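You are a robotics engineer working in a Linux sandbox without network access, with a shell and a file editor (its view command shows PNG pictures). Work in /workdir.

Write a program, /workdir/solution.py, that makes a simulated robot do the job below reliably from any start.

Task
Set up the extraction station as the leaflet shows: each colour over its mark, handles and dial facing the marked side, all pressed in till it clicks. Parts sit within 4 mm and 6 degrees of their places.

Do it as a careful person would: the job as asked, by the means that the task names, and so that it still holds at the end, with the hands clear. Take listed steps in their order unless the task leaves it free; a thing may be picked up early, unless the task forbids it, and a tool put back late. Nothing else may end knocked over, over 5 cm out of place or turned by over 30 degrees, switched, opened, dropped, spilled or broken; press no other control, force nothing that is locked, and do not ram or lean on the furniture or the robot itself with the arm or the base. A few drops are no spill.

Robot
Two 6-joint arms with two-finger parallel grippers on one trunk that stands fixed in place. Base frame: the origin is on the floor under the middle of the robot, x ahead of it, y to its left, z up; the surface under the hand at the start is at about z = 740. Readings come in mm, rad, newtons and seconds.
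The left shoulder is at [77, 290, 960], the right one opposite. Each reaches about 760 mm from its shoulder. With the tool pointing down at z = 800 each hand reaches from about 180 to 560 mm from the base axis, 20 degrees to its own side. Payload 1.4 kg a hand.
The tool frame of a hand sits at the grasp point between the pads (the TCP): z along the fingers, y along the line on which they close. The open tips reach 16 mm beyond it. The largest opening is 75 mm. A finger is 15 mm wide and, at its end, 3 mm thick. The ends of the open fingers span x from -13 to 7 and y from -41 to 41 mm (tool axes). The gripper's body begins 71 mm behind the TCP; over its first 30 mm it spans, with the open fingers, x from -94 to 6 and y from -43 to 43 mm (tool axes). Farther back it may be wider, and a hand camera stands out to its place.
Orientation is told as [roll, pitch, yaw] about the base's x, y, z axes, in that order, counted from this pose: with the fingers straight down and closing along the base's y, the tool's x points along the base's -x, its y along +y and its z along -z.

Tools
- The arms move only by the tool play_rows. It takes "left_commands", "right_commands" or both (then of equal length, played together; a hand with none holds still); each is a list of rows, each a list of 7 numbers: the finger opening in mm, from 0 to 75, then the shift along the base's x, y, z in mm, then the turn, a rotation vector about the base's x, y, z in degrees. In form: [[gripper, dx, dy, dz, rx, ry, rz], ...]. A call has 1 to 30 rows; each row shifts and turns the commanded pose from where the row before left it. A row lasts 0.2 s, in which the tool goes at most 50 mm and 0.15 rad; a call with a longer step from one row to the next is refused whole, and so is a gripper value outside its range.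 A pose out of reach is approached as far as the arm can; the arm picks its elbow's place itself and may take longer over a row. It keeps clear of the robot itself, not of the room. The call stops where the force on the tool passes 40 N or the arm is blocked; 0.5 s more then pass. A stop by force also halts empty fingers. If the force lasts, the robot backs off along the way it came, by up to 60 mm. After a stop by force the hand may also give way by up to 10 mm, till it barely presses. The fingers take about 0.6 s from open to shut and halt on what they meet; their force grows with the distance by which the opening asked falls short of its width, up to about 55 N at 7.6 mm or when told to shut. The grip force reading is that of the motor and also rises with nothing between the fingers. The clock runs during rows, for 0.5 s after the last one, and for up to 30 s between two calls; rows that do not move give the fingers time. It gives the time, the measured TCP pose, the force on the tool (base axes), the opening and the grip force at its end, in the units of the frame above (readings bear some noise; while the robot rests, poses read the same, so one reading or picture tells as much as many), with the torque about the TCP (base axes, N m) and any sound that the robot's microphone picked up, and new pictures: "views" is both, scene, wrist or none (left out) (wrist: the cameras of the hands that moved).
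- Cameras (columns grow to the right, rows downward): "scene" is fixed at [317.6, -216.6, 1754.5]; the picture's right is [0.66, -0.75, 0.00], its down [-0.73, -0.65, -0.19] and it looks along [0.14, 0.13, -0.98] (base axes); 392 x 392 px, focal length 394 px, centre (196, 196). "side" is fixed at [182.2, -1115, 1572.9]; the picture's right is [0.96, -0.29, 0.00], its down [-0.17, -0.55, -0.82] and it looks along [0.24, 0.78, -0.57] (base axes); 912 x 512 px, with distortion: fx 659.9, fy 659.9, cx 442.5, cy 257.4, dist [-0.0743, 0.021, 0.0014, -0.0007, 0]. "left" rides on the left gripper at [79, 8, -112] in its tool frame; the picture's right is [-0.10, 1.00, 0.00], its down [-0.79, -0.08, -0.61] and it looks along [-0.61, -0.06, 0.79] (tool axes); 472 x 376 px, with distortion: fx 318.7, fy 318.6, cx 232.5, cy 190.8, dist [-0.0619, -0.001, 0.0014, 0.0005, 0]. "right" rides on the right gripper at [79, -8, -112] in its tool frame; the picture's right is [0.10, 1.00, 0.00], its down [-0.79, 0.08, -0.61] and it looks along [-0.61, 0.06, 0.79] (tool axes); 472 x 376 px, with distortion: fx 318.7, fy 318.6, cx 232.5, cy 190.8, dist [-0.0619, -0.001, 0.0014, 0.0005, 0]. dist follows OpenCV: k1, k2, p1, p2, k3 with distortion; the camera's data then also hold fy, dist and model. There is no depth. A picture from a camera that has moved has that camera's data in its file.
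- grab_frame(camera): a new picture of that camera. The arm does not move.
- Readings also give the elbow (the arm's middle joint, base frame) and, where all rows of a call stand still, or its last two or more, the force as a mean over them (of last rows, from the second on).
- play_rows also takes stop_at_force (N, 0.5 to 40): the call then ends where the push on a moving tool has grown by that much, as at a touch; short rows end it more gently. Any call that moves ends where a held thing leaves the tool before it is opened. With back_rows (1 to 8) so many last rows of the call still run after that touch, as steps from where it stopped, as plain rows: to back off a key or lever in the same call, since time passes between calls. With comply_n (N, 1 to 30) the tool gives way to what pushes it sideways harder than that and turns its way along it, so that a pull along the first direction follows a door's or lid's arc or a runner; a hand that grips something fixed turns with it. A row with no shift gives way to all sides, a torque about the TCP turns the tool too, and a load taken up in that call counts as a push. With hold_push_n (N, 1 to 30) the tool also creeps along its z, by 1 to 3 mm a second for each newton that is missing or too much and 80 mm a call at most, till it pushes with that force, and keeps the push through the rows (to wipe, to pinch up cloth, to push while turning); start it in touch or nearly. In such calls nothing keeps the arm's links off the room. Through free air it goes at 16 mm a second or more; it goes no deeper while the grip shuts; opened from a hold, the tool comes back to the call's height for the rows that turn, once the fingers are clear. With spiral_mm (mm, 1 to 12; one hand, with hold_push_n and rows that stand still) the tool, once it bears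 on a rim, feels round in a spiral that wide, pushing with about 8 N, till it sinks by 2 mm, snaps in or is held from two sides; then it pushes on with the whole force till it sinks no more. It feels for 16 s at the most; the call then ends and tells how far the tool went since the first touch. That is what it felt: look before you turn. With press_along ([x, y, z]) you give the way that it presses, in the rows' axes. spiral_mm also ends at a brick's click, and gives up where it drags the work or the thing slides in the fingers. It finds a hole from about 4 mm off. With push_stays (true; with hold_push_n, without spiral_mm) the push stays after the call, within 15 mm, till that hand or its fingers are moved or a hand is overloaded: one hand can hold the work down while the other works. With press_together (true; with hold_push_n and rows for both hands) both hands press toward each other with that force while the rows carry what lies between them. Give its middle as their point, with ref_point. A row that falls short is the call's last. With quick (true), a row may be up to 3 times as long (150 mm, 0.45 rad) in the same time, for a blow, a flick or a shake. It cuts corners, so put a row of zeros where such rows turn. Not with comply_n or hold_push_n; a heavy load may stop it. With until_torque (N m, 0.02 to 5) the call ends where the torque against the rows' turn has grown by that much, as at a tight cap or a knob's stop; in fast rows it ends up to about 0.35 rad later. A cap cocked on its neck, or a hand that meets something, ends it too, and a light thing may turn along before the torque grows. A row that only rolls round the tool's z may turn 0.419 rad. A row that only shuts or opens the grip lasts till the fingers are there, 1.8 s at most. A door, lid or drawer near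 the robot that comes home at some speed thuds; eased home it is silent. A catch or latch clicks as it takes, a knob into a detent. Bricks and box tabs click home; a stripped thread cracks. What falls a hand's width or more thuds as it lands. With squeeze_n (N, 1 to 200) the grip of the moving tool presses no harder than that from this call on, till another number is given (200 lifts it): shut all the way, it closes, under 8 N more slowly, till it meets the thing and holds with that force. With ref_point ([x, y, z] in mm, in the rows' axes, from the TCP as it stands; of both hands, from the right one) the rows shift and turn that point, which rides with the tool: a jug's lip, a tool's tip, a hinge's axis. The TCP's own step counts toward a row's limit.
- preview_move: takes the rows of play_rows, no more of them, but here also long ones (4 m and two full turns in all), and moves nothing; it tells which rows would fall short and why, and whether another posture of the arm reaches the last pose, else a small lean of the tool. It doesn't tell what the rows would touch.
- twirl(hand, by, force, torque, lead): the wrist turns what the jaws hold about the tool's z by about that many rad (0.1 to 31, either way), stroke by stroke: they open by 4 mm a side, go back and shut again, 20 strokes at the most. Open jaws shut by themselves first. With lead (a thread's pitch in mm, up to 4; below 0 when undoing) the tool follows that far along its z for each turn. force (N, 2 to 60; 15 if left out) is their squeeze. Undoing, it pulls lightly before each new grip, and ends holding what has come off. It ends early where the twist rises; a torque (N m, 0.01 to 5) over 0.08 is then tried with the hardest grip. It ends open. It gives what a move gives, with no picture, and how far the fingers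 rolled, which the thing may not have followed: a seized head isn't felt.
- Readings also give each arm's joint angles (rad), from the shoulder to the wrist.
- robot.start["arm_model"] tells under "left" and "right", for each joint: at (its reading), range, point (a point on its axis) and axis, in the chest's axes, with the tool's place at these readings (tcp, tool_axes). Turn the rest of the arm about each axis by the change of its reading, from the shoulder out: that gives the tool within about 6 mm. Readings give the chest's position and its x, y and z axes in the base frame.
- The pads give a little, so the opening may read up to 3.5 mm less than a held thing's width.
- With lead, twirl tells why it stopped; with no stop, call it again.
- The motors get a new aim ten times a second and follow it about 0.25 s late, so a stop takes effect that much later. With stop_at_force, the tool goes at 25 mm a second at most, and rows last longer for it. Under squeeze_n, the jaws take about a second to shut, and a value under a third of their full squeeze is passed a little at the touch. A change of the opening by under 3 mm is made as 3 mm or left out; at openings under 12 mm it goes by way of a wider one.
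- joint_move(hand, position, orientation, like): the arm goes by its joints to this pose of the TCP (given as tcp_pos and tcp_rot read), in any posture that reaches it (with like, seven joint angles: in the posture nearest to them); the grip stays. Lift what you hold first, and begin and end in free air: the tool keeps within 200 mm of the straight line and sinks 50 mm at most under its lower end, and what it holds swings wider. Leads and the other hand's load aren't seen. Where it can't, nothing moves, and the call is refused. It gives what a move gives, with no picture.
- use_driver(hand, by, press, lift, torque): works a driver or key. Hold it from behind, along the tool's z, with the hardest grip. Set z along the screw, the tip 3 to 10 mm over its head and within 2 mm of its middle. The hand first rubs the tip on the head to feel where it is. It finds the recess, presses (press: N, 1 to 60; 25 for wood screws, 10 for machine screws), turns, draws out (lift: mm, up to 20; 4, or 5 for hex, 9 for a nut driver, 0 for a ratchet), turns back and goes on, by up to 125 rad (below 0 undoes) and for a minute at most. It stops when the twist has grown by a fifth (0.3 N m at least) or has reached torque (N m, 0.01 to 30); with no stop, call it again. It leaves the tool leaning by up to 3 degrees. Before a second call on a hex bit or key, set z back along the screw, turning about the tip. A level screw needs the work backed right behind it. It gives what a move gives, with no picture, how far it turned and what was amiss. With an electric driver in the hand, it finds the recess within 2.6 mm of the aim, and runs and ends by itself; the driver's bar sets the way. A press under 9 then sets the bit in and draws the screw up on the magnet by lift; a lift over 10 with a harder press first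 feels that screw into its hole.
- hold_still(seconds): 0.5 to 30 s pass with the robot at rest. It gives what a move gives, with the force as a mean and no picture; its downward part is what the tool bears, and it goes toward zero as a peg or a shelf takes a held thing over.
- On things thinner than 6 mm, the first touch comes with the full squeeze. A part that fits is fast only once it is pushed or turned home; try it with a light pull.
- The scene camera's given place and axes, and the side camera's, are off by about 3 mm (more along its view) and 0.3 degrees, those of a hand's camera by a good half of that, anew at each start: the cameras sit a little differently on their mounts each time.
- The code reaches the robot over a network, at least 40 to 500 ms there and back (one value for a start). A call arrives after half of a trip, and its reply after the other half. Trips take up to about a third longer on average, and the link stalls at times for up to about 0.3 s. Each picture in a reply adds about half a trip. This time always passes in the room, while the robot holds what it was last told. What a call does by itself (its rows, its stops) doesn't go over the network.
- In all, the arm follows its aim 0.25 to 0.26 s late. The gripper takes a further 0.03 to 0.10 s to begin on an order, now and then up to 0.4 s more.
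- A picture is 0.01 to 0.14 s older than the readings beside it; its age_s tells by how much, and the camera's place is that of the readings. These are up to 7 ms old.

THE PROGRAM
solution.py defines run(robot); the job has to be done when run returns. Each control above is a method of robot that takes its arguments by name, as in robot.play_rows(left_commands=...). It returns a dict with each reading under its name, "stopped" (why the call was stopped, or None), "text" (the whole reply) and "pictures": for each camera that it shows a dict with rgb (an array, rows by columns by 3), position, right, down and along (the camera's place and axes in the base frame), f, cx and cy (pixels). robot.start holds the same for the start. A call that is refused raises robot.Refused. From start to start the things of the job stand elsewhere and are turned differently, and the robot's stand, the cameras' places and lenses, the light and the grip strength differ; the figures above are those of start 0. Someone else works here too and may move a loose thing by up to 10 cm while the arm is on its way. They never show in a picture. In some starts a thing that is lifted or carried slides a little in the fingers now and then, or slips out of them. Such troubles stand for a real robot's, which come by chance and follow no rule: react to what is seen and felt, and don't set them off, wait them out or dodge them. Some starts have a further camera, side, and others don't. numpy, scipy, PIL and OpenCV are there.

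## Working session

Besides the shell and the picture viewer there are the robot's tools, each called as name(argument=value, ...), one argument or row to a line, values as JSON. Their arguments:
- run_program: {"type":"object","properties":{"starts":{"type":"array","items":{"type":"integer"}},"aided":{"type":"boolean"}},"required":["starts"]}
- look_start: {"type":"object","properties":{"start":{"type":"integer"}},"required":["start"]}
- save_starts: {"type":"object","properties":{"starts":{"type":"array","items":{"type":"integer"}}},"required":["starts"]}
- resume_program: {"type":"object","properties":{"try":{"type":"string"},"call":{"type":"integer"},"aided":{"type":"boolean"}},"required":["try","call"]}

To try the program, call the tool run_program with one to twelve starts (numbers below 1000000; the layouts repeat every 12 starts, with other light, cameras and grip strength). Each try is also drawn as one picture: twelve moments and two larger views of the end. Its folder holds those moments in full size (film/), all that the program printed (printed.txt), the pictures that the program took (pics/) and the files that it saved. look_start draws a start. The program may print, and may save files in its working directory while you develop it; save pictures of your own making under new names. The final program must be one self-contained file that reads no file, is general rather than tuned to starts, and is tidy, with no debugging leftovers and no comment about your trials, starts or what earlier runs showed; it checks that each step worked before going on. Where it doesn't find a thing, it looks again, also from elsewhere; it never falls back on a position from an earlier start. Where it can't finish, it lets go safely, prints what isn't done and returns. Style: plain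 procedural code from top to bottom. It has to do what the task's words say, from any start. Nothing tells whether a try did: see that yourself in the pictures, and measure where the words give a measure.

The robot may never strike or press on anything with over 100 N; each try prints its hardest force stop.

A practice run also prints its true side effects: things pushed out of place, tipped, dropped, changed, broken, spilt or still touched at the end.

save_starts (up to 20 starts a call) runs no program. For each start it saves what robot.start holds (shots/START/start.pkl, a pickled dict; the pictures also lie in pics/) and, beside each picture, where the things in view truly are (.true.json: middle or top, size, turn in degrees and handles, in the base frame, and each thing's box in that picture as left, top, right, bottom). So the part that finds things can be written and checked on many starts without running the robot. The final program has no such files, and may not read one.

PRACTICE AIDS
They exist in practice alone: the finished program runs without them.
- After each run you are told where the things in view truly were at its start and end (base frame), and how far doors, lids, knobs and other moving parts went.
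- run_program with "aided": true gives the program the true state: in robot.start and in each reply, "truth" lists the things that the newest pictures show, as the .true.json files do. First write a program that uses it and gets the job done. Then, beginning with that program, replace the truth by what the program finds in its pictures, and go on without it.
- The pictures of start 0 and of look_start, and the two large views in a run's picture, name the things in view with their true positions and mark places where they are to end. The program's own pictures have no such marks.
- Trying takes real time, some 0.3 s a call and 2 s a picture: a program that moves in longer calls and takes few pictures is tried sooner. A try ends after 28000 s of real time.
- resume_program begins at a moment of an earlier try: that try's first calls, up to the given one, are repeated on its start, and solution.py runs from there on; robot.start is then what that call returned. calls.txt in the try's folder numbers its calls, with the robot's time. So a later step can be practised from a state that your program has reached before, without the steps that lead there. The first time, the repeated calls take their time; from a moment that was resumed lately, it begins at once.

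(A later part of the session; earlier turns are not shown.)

```bash
cd /workdir; ls -R runs/002_start0; cat runs/002_start0/calls.txt; python3 -c "
from PIL import Image
import glob
fs=sorted(glob.glob('runs/002_start0/pics/*right.png'))
print(fs)
W=Image.new('RGB',(4*472,4*376))
for j,f in enumerate(fs[:16]):
    W.paste(Image.open(f).rotate(180),((j%4)*472,(j//4)*376))
W.save('v/a.png')
"
```

```text
runs/002_start0:
calls.txt
film
film.png
log.pkl
pics
printed.txt
solution.py

runs/002_start0/film:
00_0s.png
01_0s.png
02_5s.png
03_5s.png
04_11s.png
05_11s.png
06_17s.png
07_17s.png
08_22s.png
09_22s.png
10_23s.png
11_23s.png

runs/002_start0/pics:
000_left.json
000_left.png
000_right.json
000_right.png
000_scene.json
000_scene.png
000_side.json
000_side.png
001_right.json
001_right.png
002_right.json
002_right.png
003_right.json
003_right.png
005_right.json
005_right.png
006_right.json
006_right.png
007_right.json
007_right.png
008_right.json
008_right.png
010_right.json
010_right.png
011_right.json
011_right.png
012_right.json
012_right.png
013_right.json
013_right.png
015_right.json
015_right.png
016_right.json
016_right.png
1 2.4 s play_rows
2 4.5 s play_rows
3 5.4 s play_rows
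4 7.1 s play_rows
5 8.1 s play_rows
6 9.6 s play_rows
7 11.0 s play_rows
8 12.5 s play_rows
9 14.0 s play_rows
10 15.2 s play_rows
11 16.7 s play_rows
12 18.4 s play_rows
13 19.8 s play_rows
14 22.5 s play_rows
['runs/002_start0/pics/000_right.png', 'runs/002_start0/pics/001_right.png', 'runs/002_start0/pics/002_right.png', 'runs/002_start0/pics/003_right.png', 'runs/002_start0/pics/005_right.png', 'runs/002_start0/pics/006_right.png', 'runs/002_start0/pics/007_right.png', 'runs/002_start0/pics/008_right.png', 'runs/002_start0/pics/010_right.png', 'runs/002_start0/pics/011_right.png', 'runs/002_start0/pics/012_right.png', 'runs/002_start0/pics/013_right.png', 'runs/002_start0/pics/015_right.png', 'runs/002_start0/pics/016_right.png']
```

View /workdir/v/a.png

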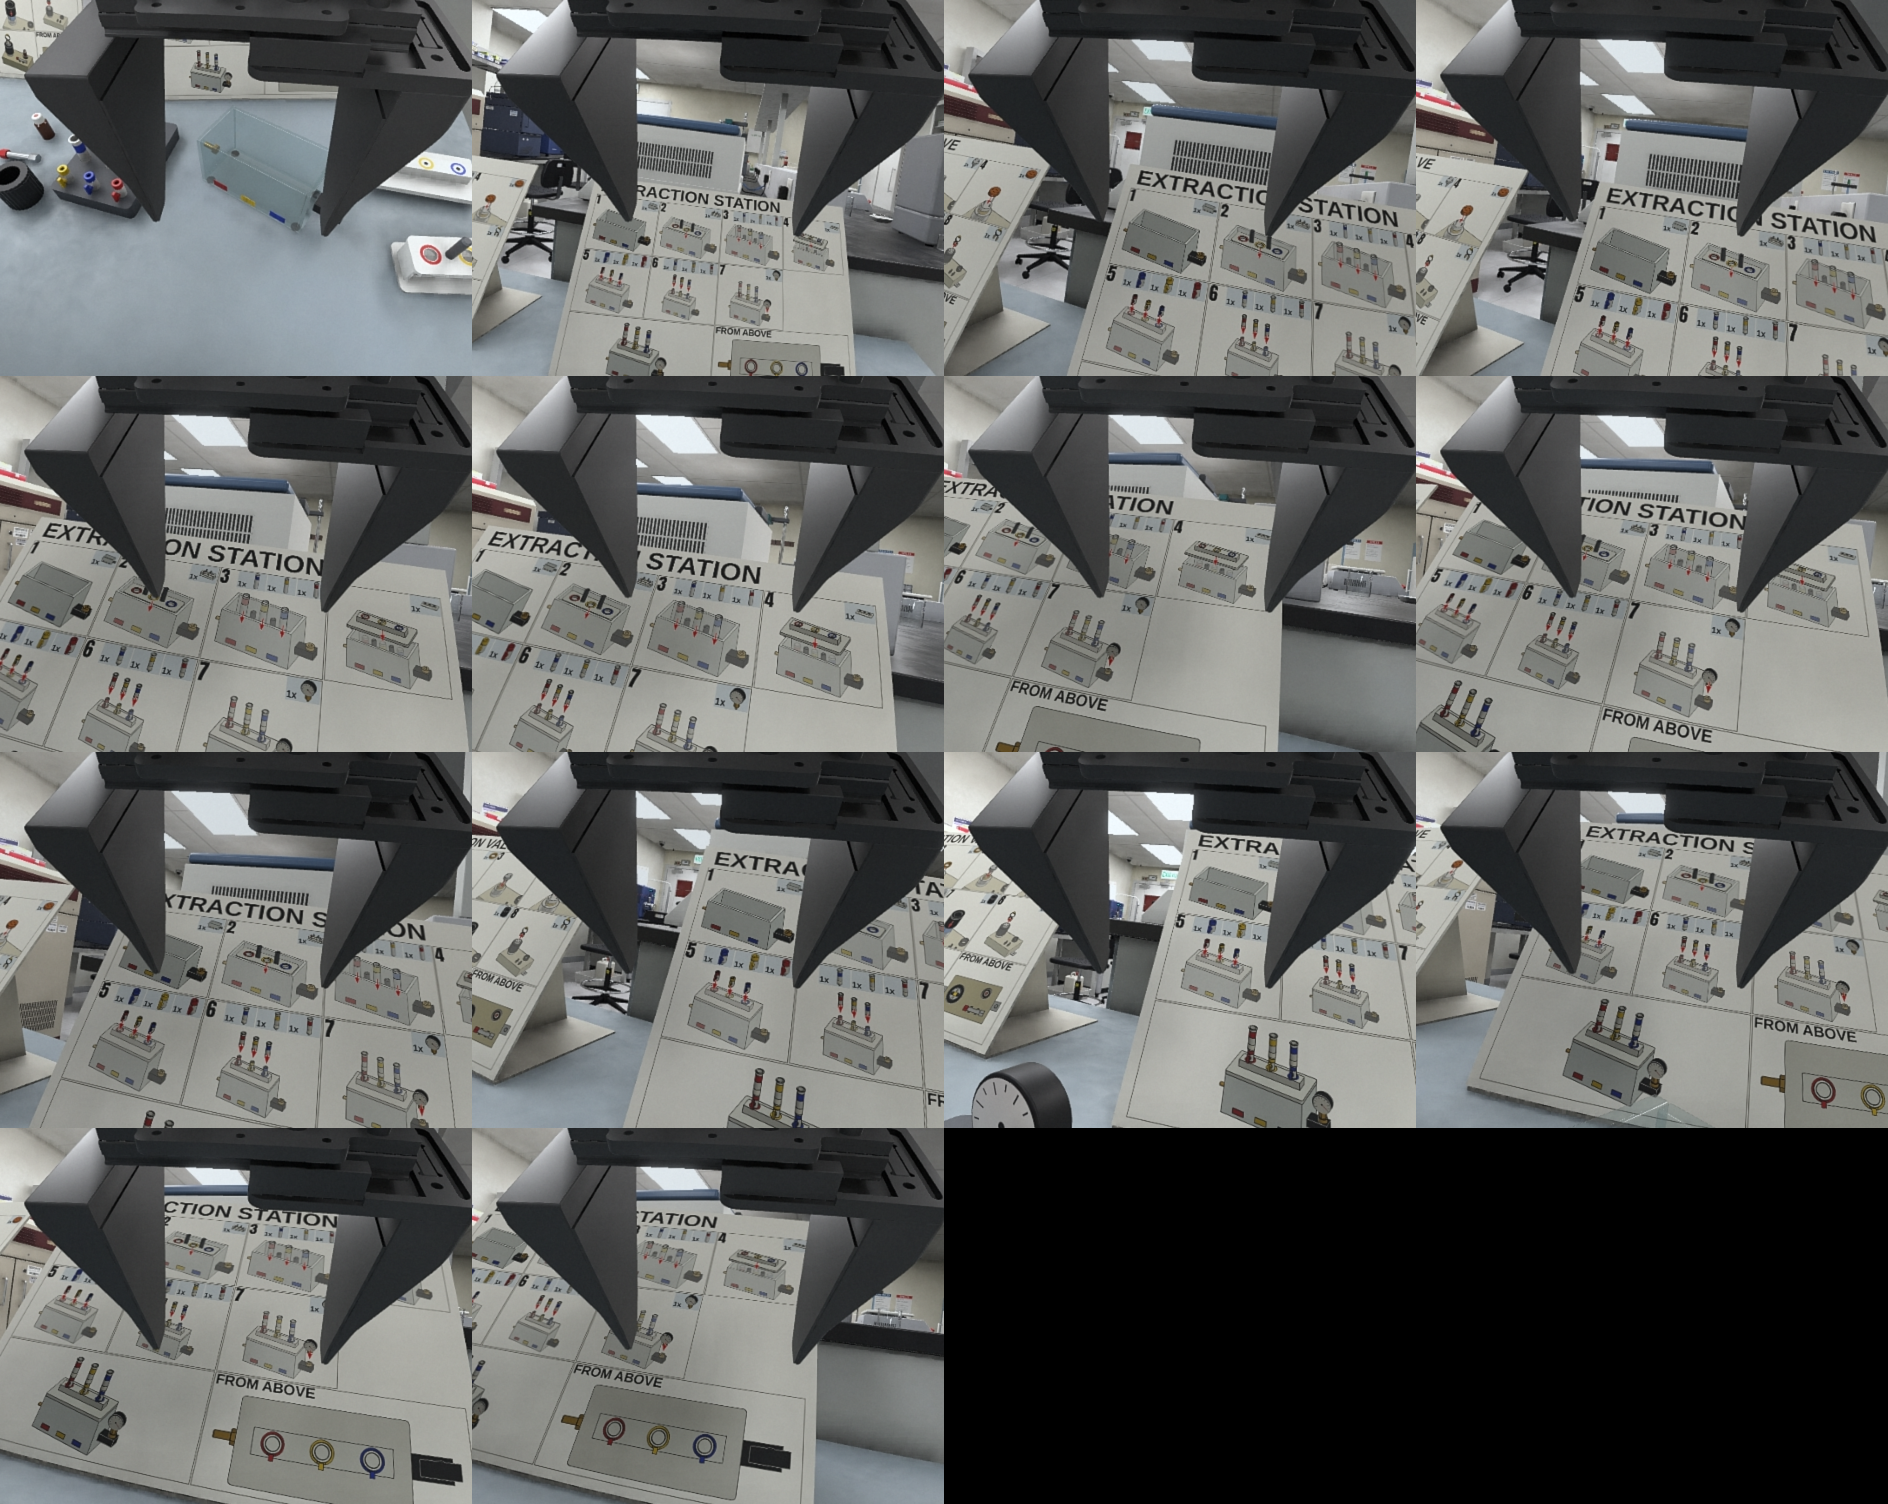

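```bash
cd /workdir; python3 -c "
from PIL import Image
P='runs/002_start0/pics/%03d_right.png'
def c(n,box,s=4):
    im=Image.open(P%n).rotate(180).crop(box); return im.resize((im.width*s,im.height*s),Image.LANCZOS)
W=Image.new('RGB',(1900,1400))
W.paste(c(5,(0,140,472,376)),(0,0))
W.paste(c(15,(20,230,472,376),3),(0,950))
W.paste(c(12,(260,260,410,376),3),(1400,950))
W.save('v/a.png')
W=Image.new('RGB',(1900,1400))
W.paste(c(11,(190,120,472,330),4),(0,0))
W.paste(c(8,(170,210,340,350),4),(1150,0))
W.paste(c(13,(140,230,300,370),4),(1150,600))
W.save('v/b.png')
"
```

```text
(no output)
```

View /workdir/v/a.png

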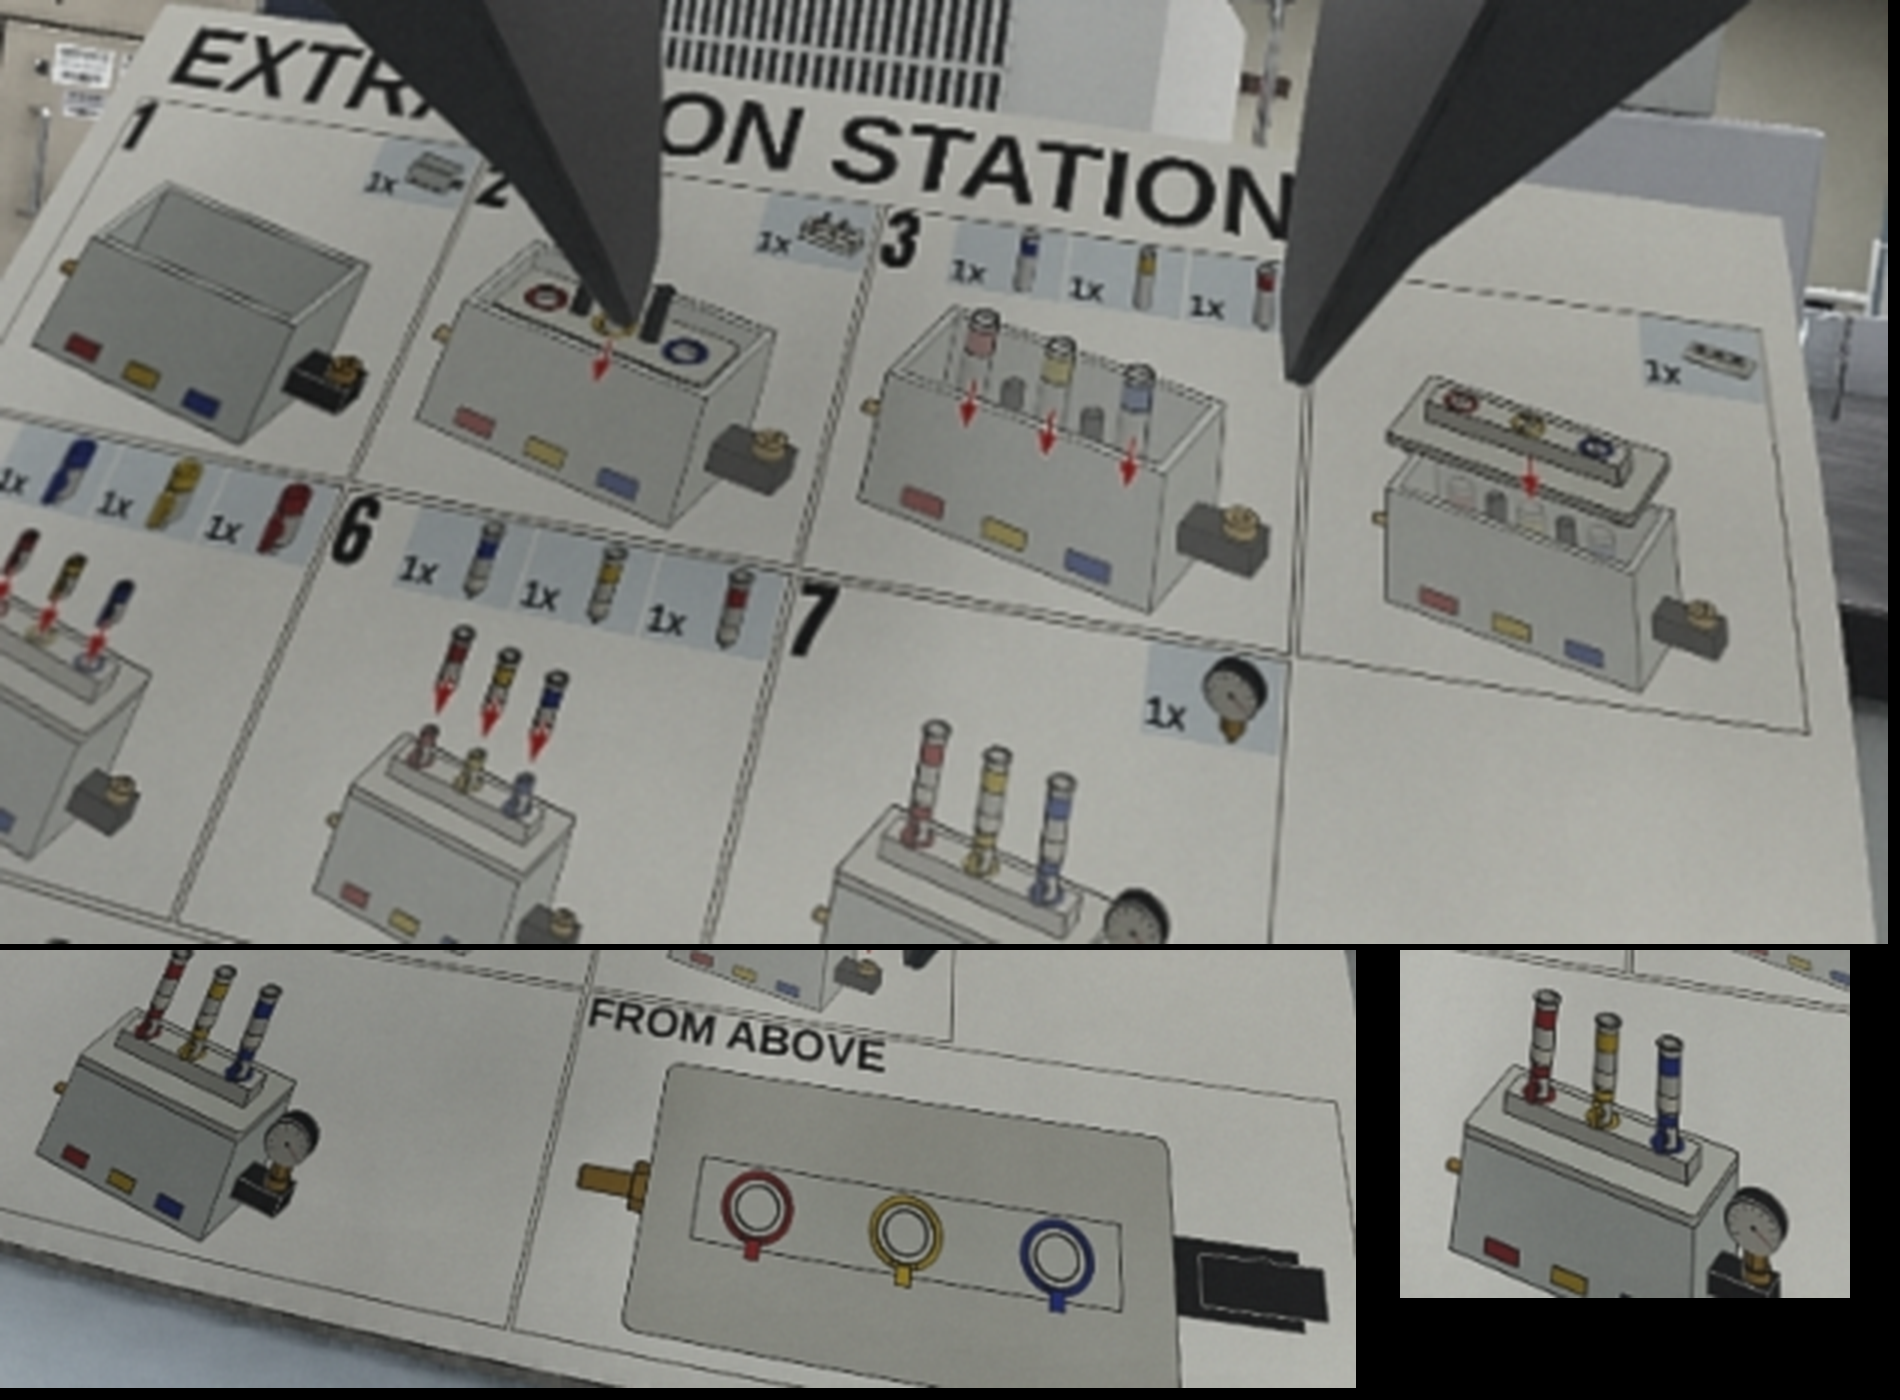

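View /workdir/v/b.png

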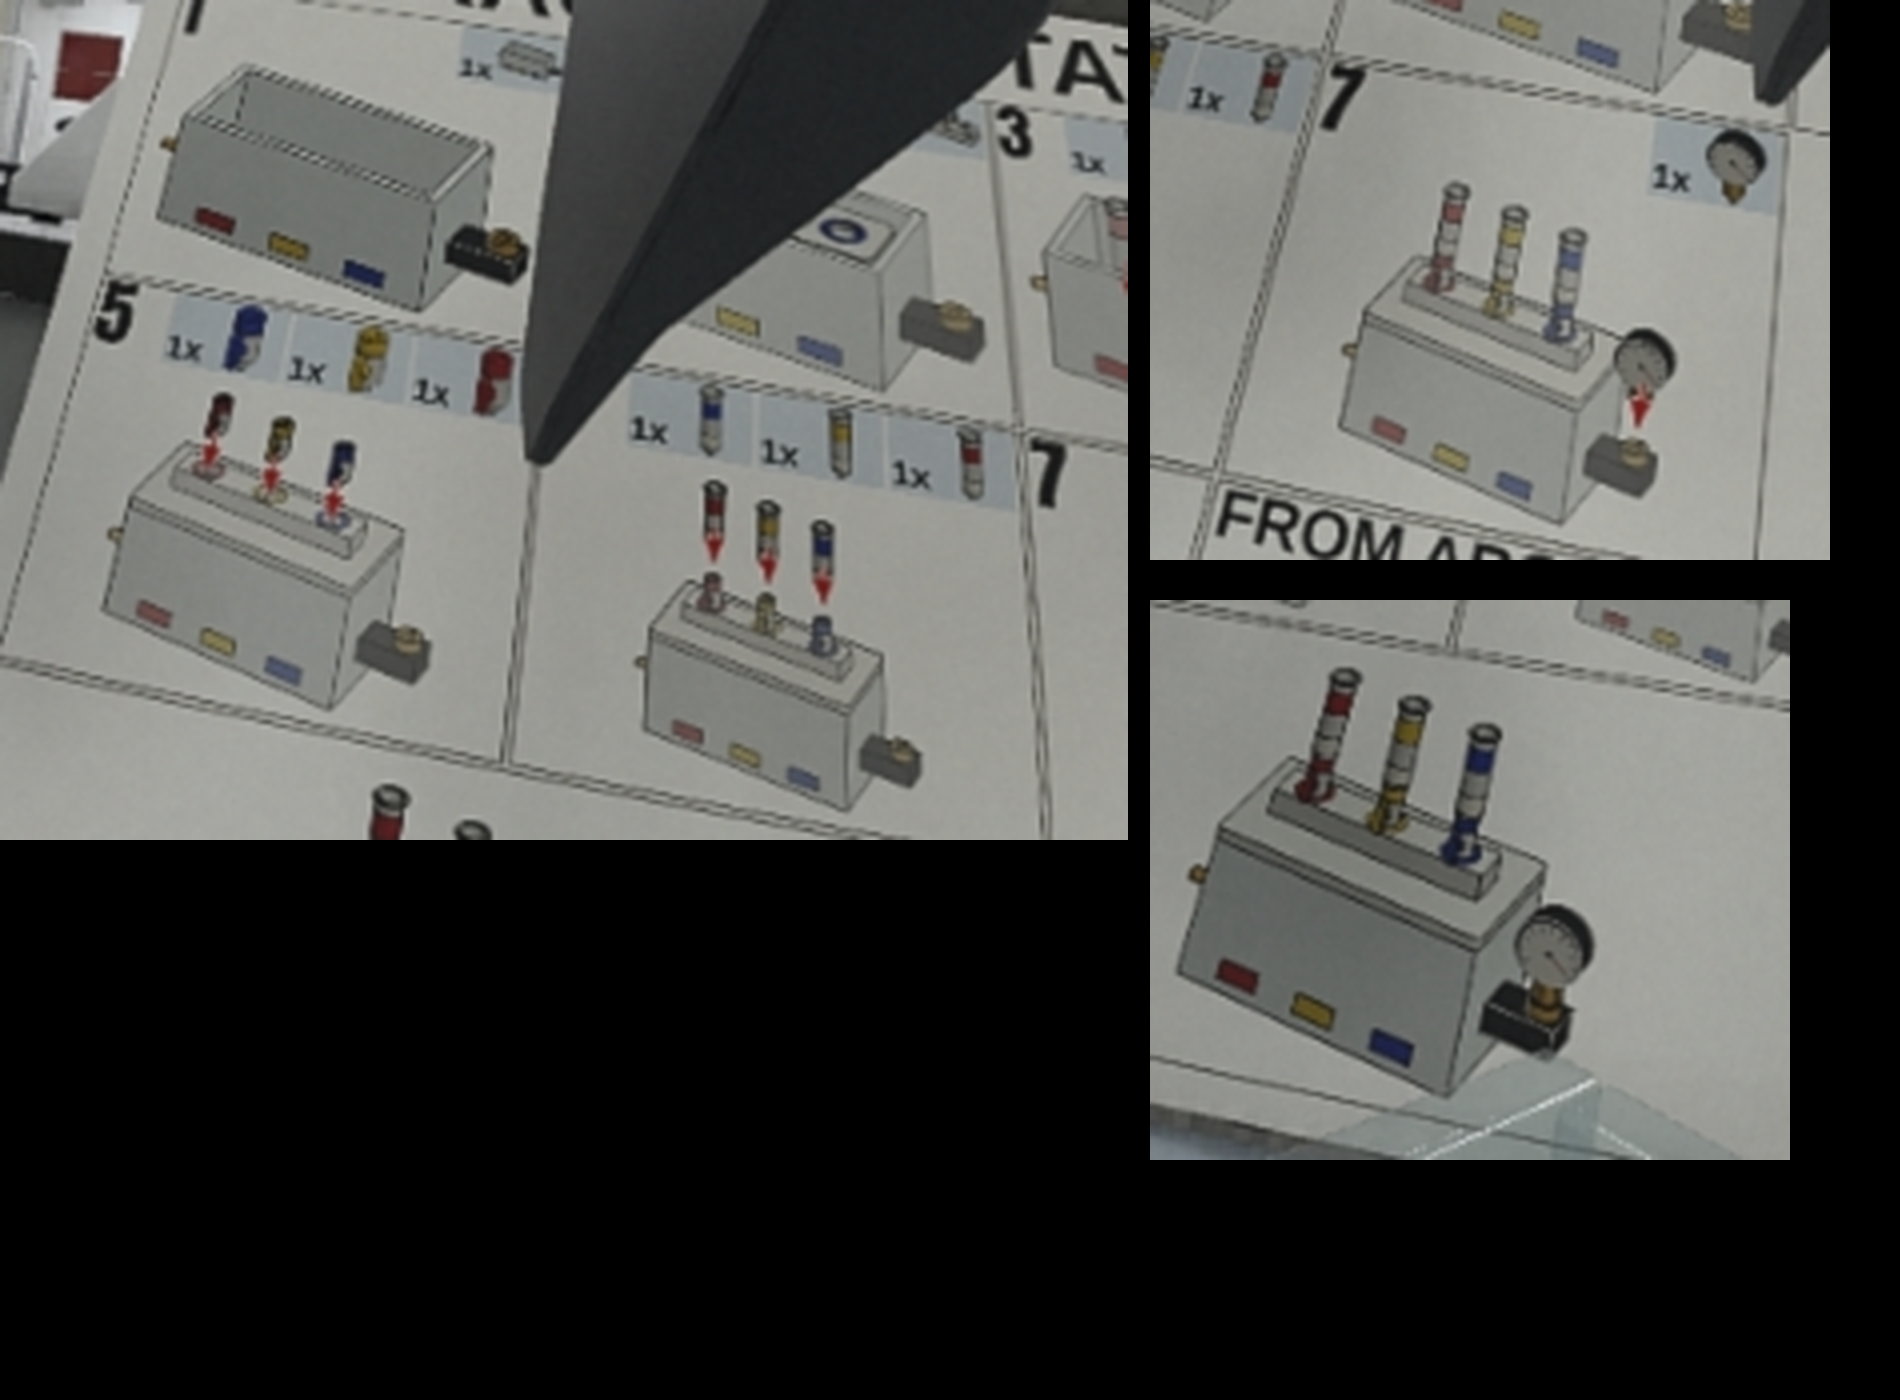

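```bash
cd /workdir; python3 -c "
import pickle
L=pickle.load(open('runs/002_start0/log.pkl','rb'))
for r in L[1:5]: print(r['text']); print('---')
print(L[1]['truth'])
"; ls -la pics runs
```

```text
time_s: 4.5
left_tcp_pos: [302.2, 138.2, 990.0]
left_tcp_rot: [-0.007, 0.001, -0.003]
left_ft_force: [-0.2, -1.0, -0.8]
left_wrist_torque: [-0.03, -0.01, -0.01]
left_width: 75.1
left_grip_force: 0.0
left_joint angles: [0.511, 0.216, 0.0, 1.545, 1.379, 1.564, 0.508]
left_elbow: [127.0, 262.1, 1218.1]
right_tcp_pos: [626.6, 3.8, 1012.0]
right_tcp_rot: [-0.004, -0.955, 0.153]
right_ft_force: [-3.0, -2.1, -0.4]
right_wrist_torque: [0.09, -0.08, -0.06]
right_width: 75.1
right_grip_force: 0.1
right_joint angles: [0.562, 1.073, 0.0, 0.312, 0.843, 1.904, 0.246]
right_elbow: [273.0, -165.9, 1086.1]
right hand out of reach, approached as far as the arm can: row 6 (row 6: the arm is stretched; short by 24.0 mm and 0.017 rad)
right joints allow a turn about the tool's z of: [0.175, 0.0]
chest position: [0.2, 0.1, 960.1]
chest axes: [[1.0, 0.0, 0.0], [0.0, 1.0, 0.0], [0.0, 0.0, 1.0]]
---
time_s: 5.4
left_tcp_pos: [302.1, 138.0, 990.0]
left_tcp_rot: [-0.007, 0.001, -0.005]
left_ft_force: [-0.5, 0.5, -0.4]
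left_wrist_torque: [0.0, 0.01, -0.03]
left_width: 75.1
left_grip_force: 0.0
left_joint angles: [0.511, 0.216, 0.0, 1.545, 1.379, 1.564, 0.508]
left_elbow: [127.0, 262.1, 1218.1]
right_tcp_pos: [634.5, -6.3, 1013.8]
right_tcp_rot: [0.005, -0.953, 0.175]
right_ft_force: [-2.1, 0.3, 1.6]
right_wrist_torque: [0.05, 0.02, -0.05]
right_width: 75.1
right_grip_force: 0.1
right_joint angles: [0.531, 1.094, 0.0, 0.267, 0.857, 1.854, 0.211]
right_elbow: [279.0, -171.1, 1081.1]
right hand out of reach, approached as far as the arm can: row 1 (row 1: the arm is stretched; short by 11.0 mm and 0.0 rad)
right joints allow a turn about the tool's z of: [1.745, -0.175]
chest position: [0.2, 0.1, 960.1]
chest axes: [[1.0, 0.0, 0.0], [0.0, 1.0, 0.0], [0.0, 0.0, 1.0]]
---
time_s: 7.1
left_tcp_pos: [302.2, 138.1, 990.0]
left_tcp_rot: [-0.007, 0.001, -0.003]
left_ft_force: [-0.5, -0.5, 0.2]
left_wrist_torque: [-0.01, -0.03, -0.02]
left_width: 75.1
left_grip_force: 0.1
left_joint angles: [0.511, 0.216, 0.0, 1.545, 1.379, 1.564, 0.508]
left_elbow: [127.0, 262.1, 1218.1]
right_tcp_pos: [707.4, -152.3, 990.6]
right_tcp_rot: [-0.009, -0.957, 0.209]
right_ft_force: [-4.8, -1.3, -1.0]
right_wrist_torque: [0.03, -0.12, -0.06]
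right_width: 75.1
right_grip_force: 0.1
right_joint angles: [0.23, 1.119, 0.0, 0.326, 0.74, 1.595, 0.012]
right_elbow: [310.9, -241.1, 1075.1]
right hand out of reach, approached as far as the arm can: row 5 (row 5: the arm is stretched; short by 12.0 mm and 0.0 rad)
right joints allow a turn about the tool's z of: [0.349, -0.524]
chest position: [0.2, 0.1, 960.1]
chest axes: [[1.0, 0.0, 0.0], [0.0, 1.0, 0.0], [0.0, 0.0, 1.0]]
---
time_s: 8.1
left_tcp_pos: [302.1, 138.0, 990.0]
left_tcp_rot: [-0.007, 0.001, -0.005]
left_ft_force: [-0.8, 0.5, 0.2]
left_wrist_torque: [-0.01, -0.01, 0.0]
left_width: 75.1
left_grip_force: 0.0
left_joint angles: [0.511, 0.216, 0.0, 1.545, 1.379, 1.564, 0.508]
left_elbow: [127.0, 262.1, 1218.1]
right_tcp_pos: [713.5, -187.6, 986.7]
right_tcp_rot: [-0.003, -0.942, 0.211]
right_ft_force: [1.5, 0.5, -2.0]
right_wrist_torque: [-0.01, 0.07, -0.07]
right_width: 75.1
right_grip_force: 0.1
right_joint angles: [0.164, 1.166, 0.0, 0.239, 0.794, 1.538, -0.028]
right_elbow: [319.1, -256.9, 1063.9]
right hand out of reach, approached as far as the arm can: row 2 (row 2: the arm is stretched; short by 19.0 mm and 0.0 rad)
right joints allow a turn about the tool's z of: [2.094, -1.92]
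chest position: [0.2, 0.1, 960.1]
chest axes: [[1.0, 0.0, 0.0], [0.0, 1.0, 0.0], [0.0, 0.0, 1.0]]
---
[{'name': 'vacuum tank', 'centre': [514.0, -146.0, 786.0], 'size': [233.0, 84.0, 92.0], 'yaw': -114.0, 'tilt': 0, 'foot_top_z': [740.0, 832.0]}, {'name': 'collecting rack', 'centre': [426.0, -401.0, 780.0], 'size': [153.0, 69.0, 80.0], 'yaw': -84.0, 'tilt': 0, 'foot_top_z': [740.0, 820.0]}, {'name': 'tank top', 'centre': [576.0, -376.0, 758.0], 'size': [170.0, 86.0, 37.0], 'yaw': -93.0, 'tilt': 0, 'foot_top_z': [740.0, 777.0]}, {'name': 'red fraction tube', 'centre': [546.0, 90.0, 789.0], 'size': [16.0, 16.0, 75.0], 'yaw': -96.0, 'tilt': 0, 'foot_top_z': [752.0, 827.0]}, {'name': 'yellow fraction tube', 'centre': [541.0, 46.0, 789.0], 'size': [16.0, 16.0, 75.0], 'yaw': -96.0, 'tilt': 0, 'foot_top_z': [752.0, 827.0]}, {'name': 'blue fraction tube', 'centre': [551.0, 133.0, 789.0], 'size': [16.0, 16.0, 75.0], 'yaw': -96.0, 'tilt': 0, 'foot_top_z': [752.0, 827.0]}, {'name': 'vacuum gauge', 'centre': [589.0, 85.0, 788.0], 'size': [40.0, 16.0, 61.0], 'yaw': -96.0, 'tilt': 0, 'foot_top_z': [758.0, 819.0]}, {'name': 'red stopcock', 'centre': [449.0, 56.0, 775.0], 'size': [14.0, 23.0, 35.0], 'yaw': -96.0, 'tilt': 0, 'foot_top_z': [758.0, 793.0]}, {'name': 'red sorbent cartridge', 'centre': [497.0, 51.0, 777.0], 'size': [15.0, 15.0, 66.0], 'yaw': -96.0, 'tilt': 0, 'foot_top_z': [744.0, 810.0]}, {'name': 'yellow stopcock', 'centre': [459.0, 144.0, 775.0], 'size': [14.0, 23.0, 35.0], 'yaw': -96.0, 'tilt': 0, 'foot_top_z': [758.0, 793.0]}, {'name': 'yellow sorbent cartridge', 'centre': [502.0, 95.0, 777.0], 'size': [15.0, 15.0, 66.0], 'yaw': -96.0, 'tilt': 0, 'foot_top_z': [744.0, 810.0]}, {'name': 'blue stopcock', 'centre': [454.0, 100.0, 775.0], 'size': [14.0, 23.0, 35.0], 'yaw':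 -96.0, 'tilt': 0, 'foot_top_z': [758.0, 793.0]}, {'name': 'blue sorbent cartridge', 'centre': [507.0, 138.0, 777.0], 'size': [15.0, 15.0, 66.0], 'yaw': -96.0, 'tilt': 0, 'foot_top_z': [744.0, 810.0]}, {'name': 'extraction leaflet', 'centre': [818.0, -97.0, 873.0], 'size': [420.0, 193.0, 265.0], 'yaw': -79.0, 'tilt': 0, 'foot_top_z': [740.0, 1005.0]}, {'name': 'knurled ring nut', 'centre': [440.0, 219.0, 765.0], 'size': [56.0, 56.0, 50.0], 'yaw': -90.0, 'tilt': 0, 'foot_top_z': [740.0, 790.0]}, {'name': 'cartridge stand', 'centre': [524.0, 92.0, 753.0], 'size': [132.0, 176.0, 26.0], 'yaw': -96.0, 'tilt': 0, 'foot_top_z': [740.0, 766.0]}]
pics:
total 8
drwxr-xr-x 2 agent agent 4096 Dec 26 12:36 .
drwxr-xr-x 7 agent agent 4096 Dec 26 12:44 ..

runs:
total 12
drwxr-xr-x 3 agent agent 4096 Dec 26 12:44 .
drwxr-xr-x 7 agent agent 4096 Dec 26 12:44 ..
drwxr-xr-x 4 agent agent 4096 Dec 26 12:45 002_start0
```

View /workdir/runs/002_start0/film.png

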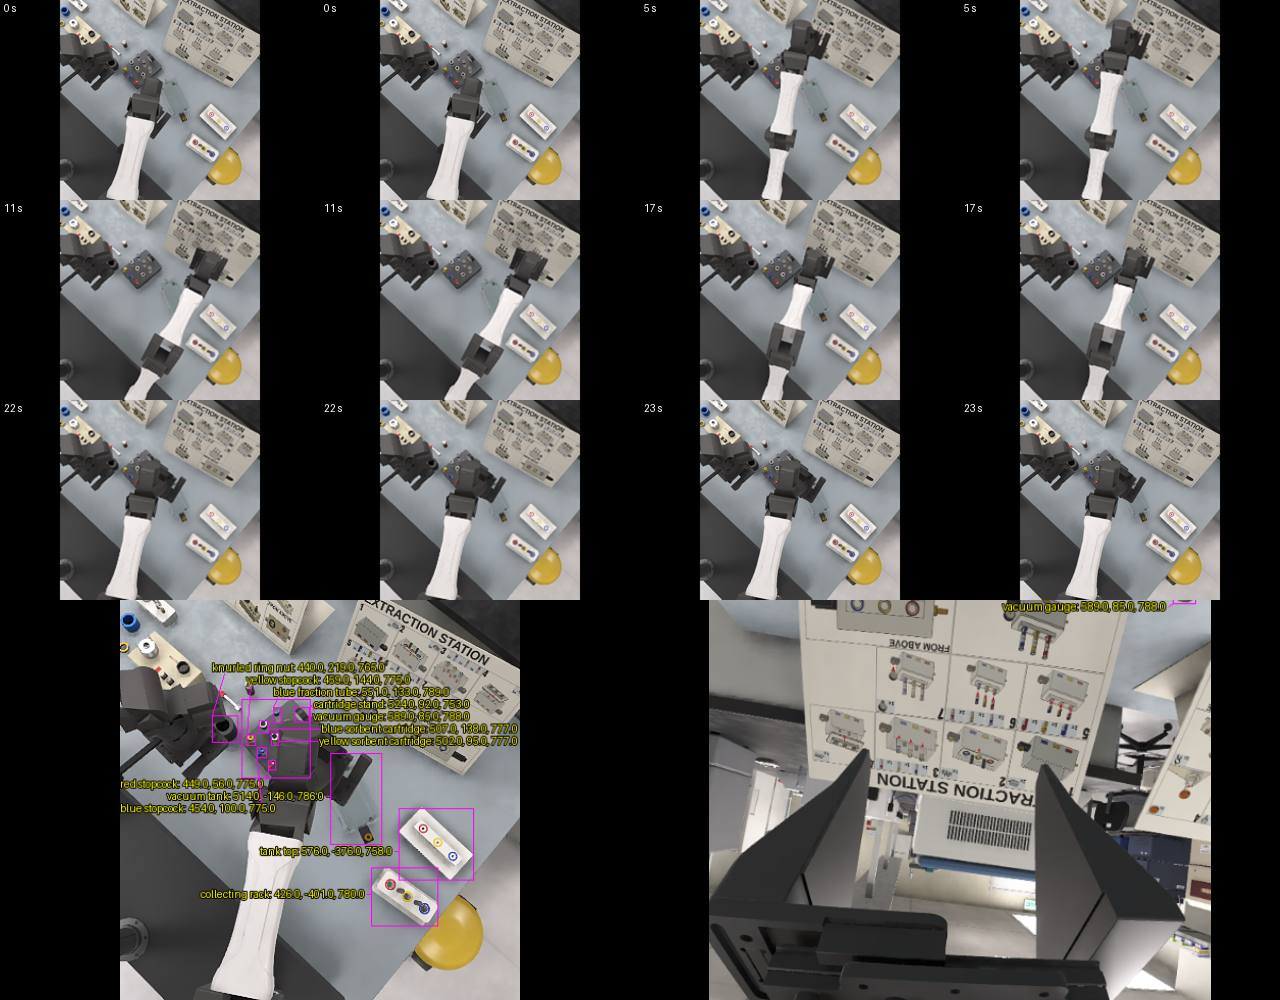

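```bash
cd /workdir; cat > kin.py <<'E'
import numpy as np, pickle
from scipy.spatial.transform import Rotation as Ro
R0=np.diag([-1.,1,-1])
J=[0,1,3,4,5,6]
def rot(v): return Ro.from_rotvec(v).as_matrix()
def fk(m,q,chest=(0,0,960.)):
    R=np.eye(3);t=np.zeros(3);ax=[];pt=[]
    for j in J:
        a=np.array(m['axis'][j]);a/=np.linalg.norm(a);p=np.array(m['point'][j])
        ax.append(R@a);pt.append(R@p+t+chest)
        Rj=rot(a*(q[j]-m['at'][j]))
        t=t+R@(p-Rj@p);R=R@Rj
    A=np.array(m['tool_axes']).T
    u,_,vt=np.linalg.svd(A);A=u@vt
    P=R@np.array(m['tcp'])+t+chest
    Jm=np.array([np.r_[np.cross(a,P-p),a] for a,p in zip(ax,pt)]).T
    return P,R@A,Jm,np.array(pt)
def ik(m,P,R,q0=None):
    q=np.array(m['at'] if q0 is None else q0,float);rg=np.array(m['range'])
    for i in range(60):
        p,r,Jm,_=fk(m,q)
        e=np.r_[P-p,200*Ro.from_matrix(R@r.T).as_rotvec()]
        if np.linalg.norm(e)<0.05:break
        Jm=Jm.copy();Jm[3:]*=200
        dq=np.linalg.solve(Jm.T@Jm+100*np.eye(6),Jm.T@e)
        dq*=min(1,0.3/np.abs(dq).max())
        q[J]+=dq;q=np.clip(q,rg[:,0],rg[:,1])
    return q,np.linalg.norm(e)
def tool(pitch,yaw,roll=0): return Ro.from_euler('xyz',[roll,-pitch,yaw],degrees=True).as_matrix()@R0
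E
python3 -c "
from kin import *
d=pickle.load(open('shots/0/start.pkl','rb'));m=d['arm_model']['right']
L=pickle.load(open('runs/002_start0/log.pkl','rb'))
for r in L:
    p,R,_,_=fk(m,r['right_joint angles'])
    Rr=Ro.from_euler('xyz',r['right_tcp_rot']).as_matrix()@R0
    c=r['pictures'].get('right')
    print(np.round(p-r['right_tcp_pos'],1),np.round(np.degrees(Ro.from_matrix(R@Rr.T).as_rotvec()),2), None if c is None else (np.round(Rr.T@(c['position']-r['right_tcp_pos']),2),np.round(Rr.T@c['along'],4),np.round(Rr.T@c['right'],4)))
# max radial reach for tool pitch, radial yaw
for z in [780,820,870,900,950,1000]:
    o=[]
    for pitch in [-15,0,10,20,30,40,50,60,75,90]:
        best=None;q=None
        for x in range(400,900,5):
            q,e=ik(m,np.array([x,-300,z]),tool(pitch,0),q)
            if e<0.3 and q[3]>0.35: best=x-60
            elif best: break
        o.append(best)
    print(z,o)
"

```

```text
[ 0.1 -0.1  0.8] [ 0.05 -0.11 -0.  ] (array([  79.79,   -8.68, -111.87]), array([-0.609 ,  0.06  ,  0.7909]), array([ 0.0966,  0.9953, -0.0011]))
[-0.3  0.5  1.1] [ 0.07 -0.01  0.05] (array([  79.65,   -8.51, -111.84]), array([-0.6085,  0.0588,  0.7915]), array([ 9.610e-02,  9.953e-01, -1.000e-04]))
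[0.1 0.1 0.3] [-0.03 -0.02  0.03] (array([  79.91,   -8.84, -111.99]), array([-0.6089,  0.0588,  0.791 ]), array([ 9.600e-02,  9.954e-01, -1.000e-04]))
[-0.   0.3  0.5] [0.05 0.03 0.1 ] (array([  79.5 ,   -8.89, -111.89]), array([-0.6088,  0.0593,  0.7911]), array([ 9.580e-02,  9.954e-01, -8.000e-04]))
[-0.1  0.   0.1] [-0.08 -0.07 -0.09] (array([  80.19,   -8.6 , -111.77]), array([-0.6099,  0.0581,  0.7904]), array([0.0959, 0.9954, 0.001 ]))
[0.  0.5 0.5] [-0.05 -0.07  0.06] (array([  80.16,   -8.65, -111.79]), array([-0.6091,  0.0595,  0.7908]), array([ 9.660e-02,  9.953e-01, -5.000e-04]))
[-0.1  0.  -0.5] [-0.02  0.03 -0.02] (array([  79.94,   -8.53, -111.77]), array([-0.6096,  0.058 ,  0.7906]), array([9.590e-02, 9.955e-01, 9.000e-04]))
[-0.2  0.2  0.4] [-0.04 -0.    0.03] (array([  80.13,   -8.57, -112.1 ]), array([-0.6082,  0.0585,  0.7916]), array([9.610e-02, 9.954e-01, 3.000e-04]))
[ 0.3 -0.6 -0. ] [ 0.03  0.01 -0.  ] (array([  80.03,   -8.8 , -111.86]), array([-0.6092,  0.059 ,  0.7907]), array([ 9.580e-02,  9.953e-01, -4.000e-04]))
[-0.4  0.3 -0.2] [-0.05  0.03  0.03] (array([  79.8 ,   -8.61, -112.11]), array([-0.609 ,  0.0594,  0.7909]), array([ 9.670e-02,  9.953e-01, -3.000e-04]))
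[-0.   0.3  0.5] [-0.04 -0.02  0.08] (array([  79.93,   -8.59, -112.13]), array([-0.6087,  0.0584,  0.7912]), array([9.610e-02, 9.954e-01, 4.000e-04]))
[-0.3 -0.3 -0.5] [0.   0.08 0.04] (array([  79.82,   -8.77, -112.06]), array([-0.6092,  0.0602,  0.7908]), array([ 0.0968,  0.9954, -0.0012]))
[ 0.1  0.3 -0.3] [0.02 0.03 0.15] (array([  79.85,   -9.06, -111.72]), array([-0.6097,  0.0601,  0.7904]), array([ 0.0964,  0.9954, -0.0013]))
[ 0.3 -0.5  0.3] [-0.01  0.04 -0.02] None
780 [425, 485, 525, 570, 615, 655, 690, 720, 750, 755]
820 [410, 480, 520, 565, 605, 650, 685, 720, 755, 765]
870 [385, 465, 510, 550, 595, 640, 680, 715, 755, 770]
900 [365, 450, 495, 540, 585, 630, 675, 710, 750, 775]
950 [None, 415, 475, 520, 565, 610, 655, 695, 745, 770]
1000 [None, 350, 435, 490, 540, 590, 635, 680, 735, 765]
```

```bash
cd /workdir; cat > lay.py <<'E'
import json,numpy as np
def layout(i):
    th={}
    for c in ['scene','side','left','right']:
        try:
            for t in json.load(open(f'/workdir/shots/{i}/pics/000_{c}.true.json'))['things']: th[t['name']]=t
        except FileNotFoundError: pass
    return th
E
python3 -c "
from kin import *
from lay import *
d=pickle.load(open('shots/0/start.pkl','rb'));m=d['arm_model']['right']
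for i in range(12):
    th=layout(i)
    for nm,z,off in [('tank top',770,0),('vacuum tank',875,-8)]:
        t=th[nm];yaw=t['yaw'];u=np.array([np.cos(np.radians(yaw)),np.sin(np.radians(yaw)),0])
        c=np.array(t['centre'])+off*u;c[2]=z
        out=[]
        for az in [yaw,yaw+180]:
            o=[]
            for pitch in [-45,-30,-15,0,15,30,45,60]:
                q0=np.array(m['at']);q0[0]=0;q0[6]=-1.5 if az==yaw else 1.5
                best=min((ik(m,c,tool(pitch,az),qq) for qq in [q0,q0*[1,1,1,1,1,1,-1]]),key=lambda a:a[1])
                o.append('%4.2f'%best[0][3] if best[1]<.5 else '%4d'%-best[1])
            out.append(' '.join(o))
        print(i,nm[:6],int(np.hypot(c[0]-60,c[1]+300)),' | '.join(out))
"

```

```text
0 tank t 521  -28  -16   -3 0.55 0.70 0.72 0.62   -4 |   -4 0.55 0.69 0.71 0.63    0  -17  -42
0 vacuum 484  -30  -24  -28  -40  -57 -118 -147 -181 | -142 -103  -65  -25 1.01 1.37 1.64 1.87
1 tank t 620 -113  -99  -85  -71  -58  -46  -40  -36 |  -43  -44  -50  -52  -66  -81  -93 -104
1 vacuum 520 0.71 0.70 0.60  -20  -29  -54  -52 -102 |  -65  -54  -38  -45  -10 0.51 0.65 0.66
2 tank t 617  -99  -76  -69  -63  -58  -55  -55  -55 |  -64  -56  -52  -56  -61  -69  -79  -91
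2 vacuum 567  -26  -18  -20  -40  -73 -104 -134 -161 | -134 -110  -80  -54  -30   -1 1.01 1.35
3 tank t 572  -94  -80  -62  -42  -23   -9 0.49 0.73 | 0.56 0.43   -5  -18  -31  -48  -65  -86
3 vacuum 494  -35   -4 0.66 0.72 0.72 0.66  -35  -63 |  -55   -1 0.66 0.72 0.72 0.65  -39  -64
4 tank t 528  -67  -44  -27   -9 0.67 0.93 1.07 1.14 | 1.06 1.05 0.97 0.78   -1  -30  -56  -79
4 vacuum 507 1.23 1.15 1.01 0.78  -58  -52 -110 -126 |  -97  -71  -40  -10 0.64 0.93 1.11 1.24
5 tank t 547  -53  -40  -28  -16   -9   -3   -4  -11 |  -14   -8   -4   -7  -12  -20  -33  -59
5 vacuum 555  -35  -26  -29  -60  -75 -107 -138 -166 | -132 -105  -75  -47  -22 0.67 1.16 1.47
6 tank t 655  -82  -79  -82  -86  -92 -100 -109 -119 | -124 -114 -104  -94  -88  -77  -79  -70
6 vacuum 553 0.58 0.24   -9  -24  -45  -79  -84 -107 |  -81  -66  -51  -36  -23  -12   -1 0.59
7 tank t 515  -37  -19   -4 0.62 0.80 0.88 0.86 0.72 | 0.67 0.82 0.87 0.84 0.71   -5  -25  -47
7 vacuum 488 1.43 1.35 1.21 1.01 0.69  -58  -98 -120 | -103  -75  -42 0.49 0.91 1.15 1.32 1.45
8 tank t 594 -104  -87  -70  -52  -35  -25  -14   -4 |  -12  -16  -22  -34  -45  -66  -78  -96
8 vacuum 539  -58  -41  -32  -27  -23  -26  -23  -31 |  -23  -21  -17  -28  -44  -61  -79  -98
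9 tank t 576  -45  -37  -32  -30  -33  -39  -43  -55 |  -64  -52  -42  -35  -31  -30  -33  -39
9 vacuum 586  -81  -70  -69  -82 -107 -136 -165 -194 | -165 -135 -102  -77  -41   -4 1.06 1.44
10 tank t 556  -55  -45  -32  -22  -16  -13  -15  -22 |  -25  -17  -15  -15  -19  -24  -35  -50
10 vacuum 518   -8  -19  -18  -25  -52  -34  -52  -95 |  -52  -34  -27  -51  -31  -23  -32  -27
11 tank t 517  -33  -17   -3 0.61 0.77 0.82 0.78 0.56 | 0.49 0.73 0.81 0.80 0.69   -1  -21  -45
11 vacuum 501  -29   -6 0.59 0.63 0.60  -16  -49  -74 |  -18  -32   -3 0.59 0.62 0.58  -40  -57
```

```bash
cd /workdir; cat > solution.py <<'E'
import numpy as np, pickle
from scipy.spatial.transform import Rotation as Ro
R0=np.diag([-1.,1,-1])
def run(robot):
    st={'r':robot.start}
    log=[]
    def pose(h):
        r=st['r']; return np.array(r[h+'_tcp_pos']), Ro.from_euler('xyz',r[h+'_tcp_rot']).as_matrix()
    def go(h,p,pitch,yaw,g=75,views='wrist'):
        p0,Ra=pose(h)
        Rb=Ro.from_euler('xyz',[0,-pitch,yaw],degrees=True).as_matrix()
        d=np.array(p)-p0; w=Ro.from_matrix(Rb@Ra.T).as_rotvec()
        n=int(max(1,np.ceil(np.linalg.norm(d)/30),np.ceil(np.linalg.norm(w)/0.11)))
        rows=[[g,*(d/n),*np.degrees(w/n)]]*n+[[g,0,0,0,0,0,0]]*2
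        kw={h+'_commands':[list(map(float,x)) for x in rows]}
        if views: kw['views']=views
        r=robot.play_rows(**kw); st['r']=r
        print(h,p,pitch,yaw,'->',r[h+'_tcp_pos'],np.round(np.degrees(r[h+'_tcp_rot']),1),r['stopped'],r[h+'_ft_force'],'reach' in r['text'])
        r['hand']=h
        log.append(r)
        return r
    # left: stand
    go('left',[400,100,900],0,0)
    go('left',[440,95,865],0,-6)
    go('left',[490,95,870],0,-6)
    go('left',[400,100,830],20,-6)
    go('left',[400,100,790],35,-6)
    go('left',[440,100,860],30,-6)
    go('left',[530,90,860],30,-6)
    go('left',[500,170,870],20,-60)
    go('left',[500,200,850],30,-80)
    go('left',[480,200,900],0,-40)
    go('left',[330,330,1000],0,0,views=None)
    # right: tank
    go('right',[450,-120,920],0,0)
    go('right',[500,-140,880],0,-24)
    go('right',[440,-110,830],20,-24)
    go('right',[430,-110,800],35,-24)
    go('right',[430,-200,880],20,0)
    go('right',[470,-250,850],10,20)
    go('right',[470,-260,860],20,60)
    # rack
    go('right',[400,-400,900],0,0)
    go('right',[420,-400,850],0,6)
    go('right',[380,-400,830],25,6)
    go('right',[370,-400,790],40,6)
    go('right',[400,-400,900],20,0)
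    # lid
    go('right',[540,-376,870],10,0)
    go('right',[570,-376,840],20,0)
    go('right',[540,-300,880],10,-70)
    go('right',[570,-280,800],35,-80)
    go('right',[540,-300,900],10,-70)
    go('right',[330,-330,1000],0,0,views='both')
    pickle.dump(log,open('log.pkl','wb'))
E
```

```text
(no output)
```

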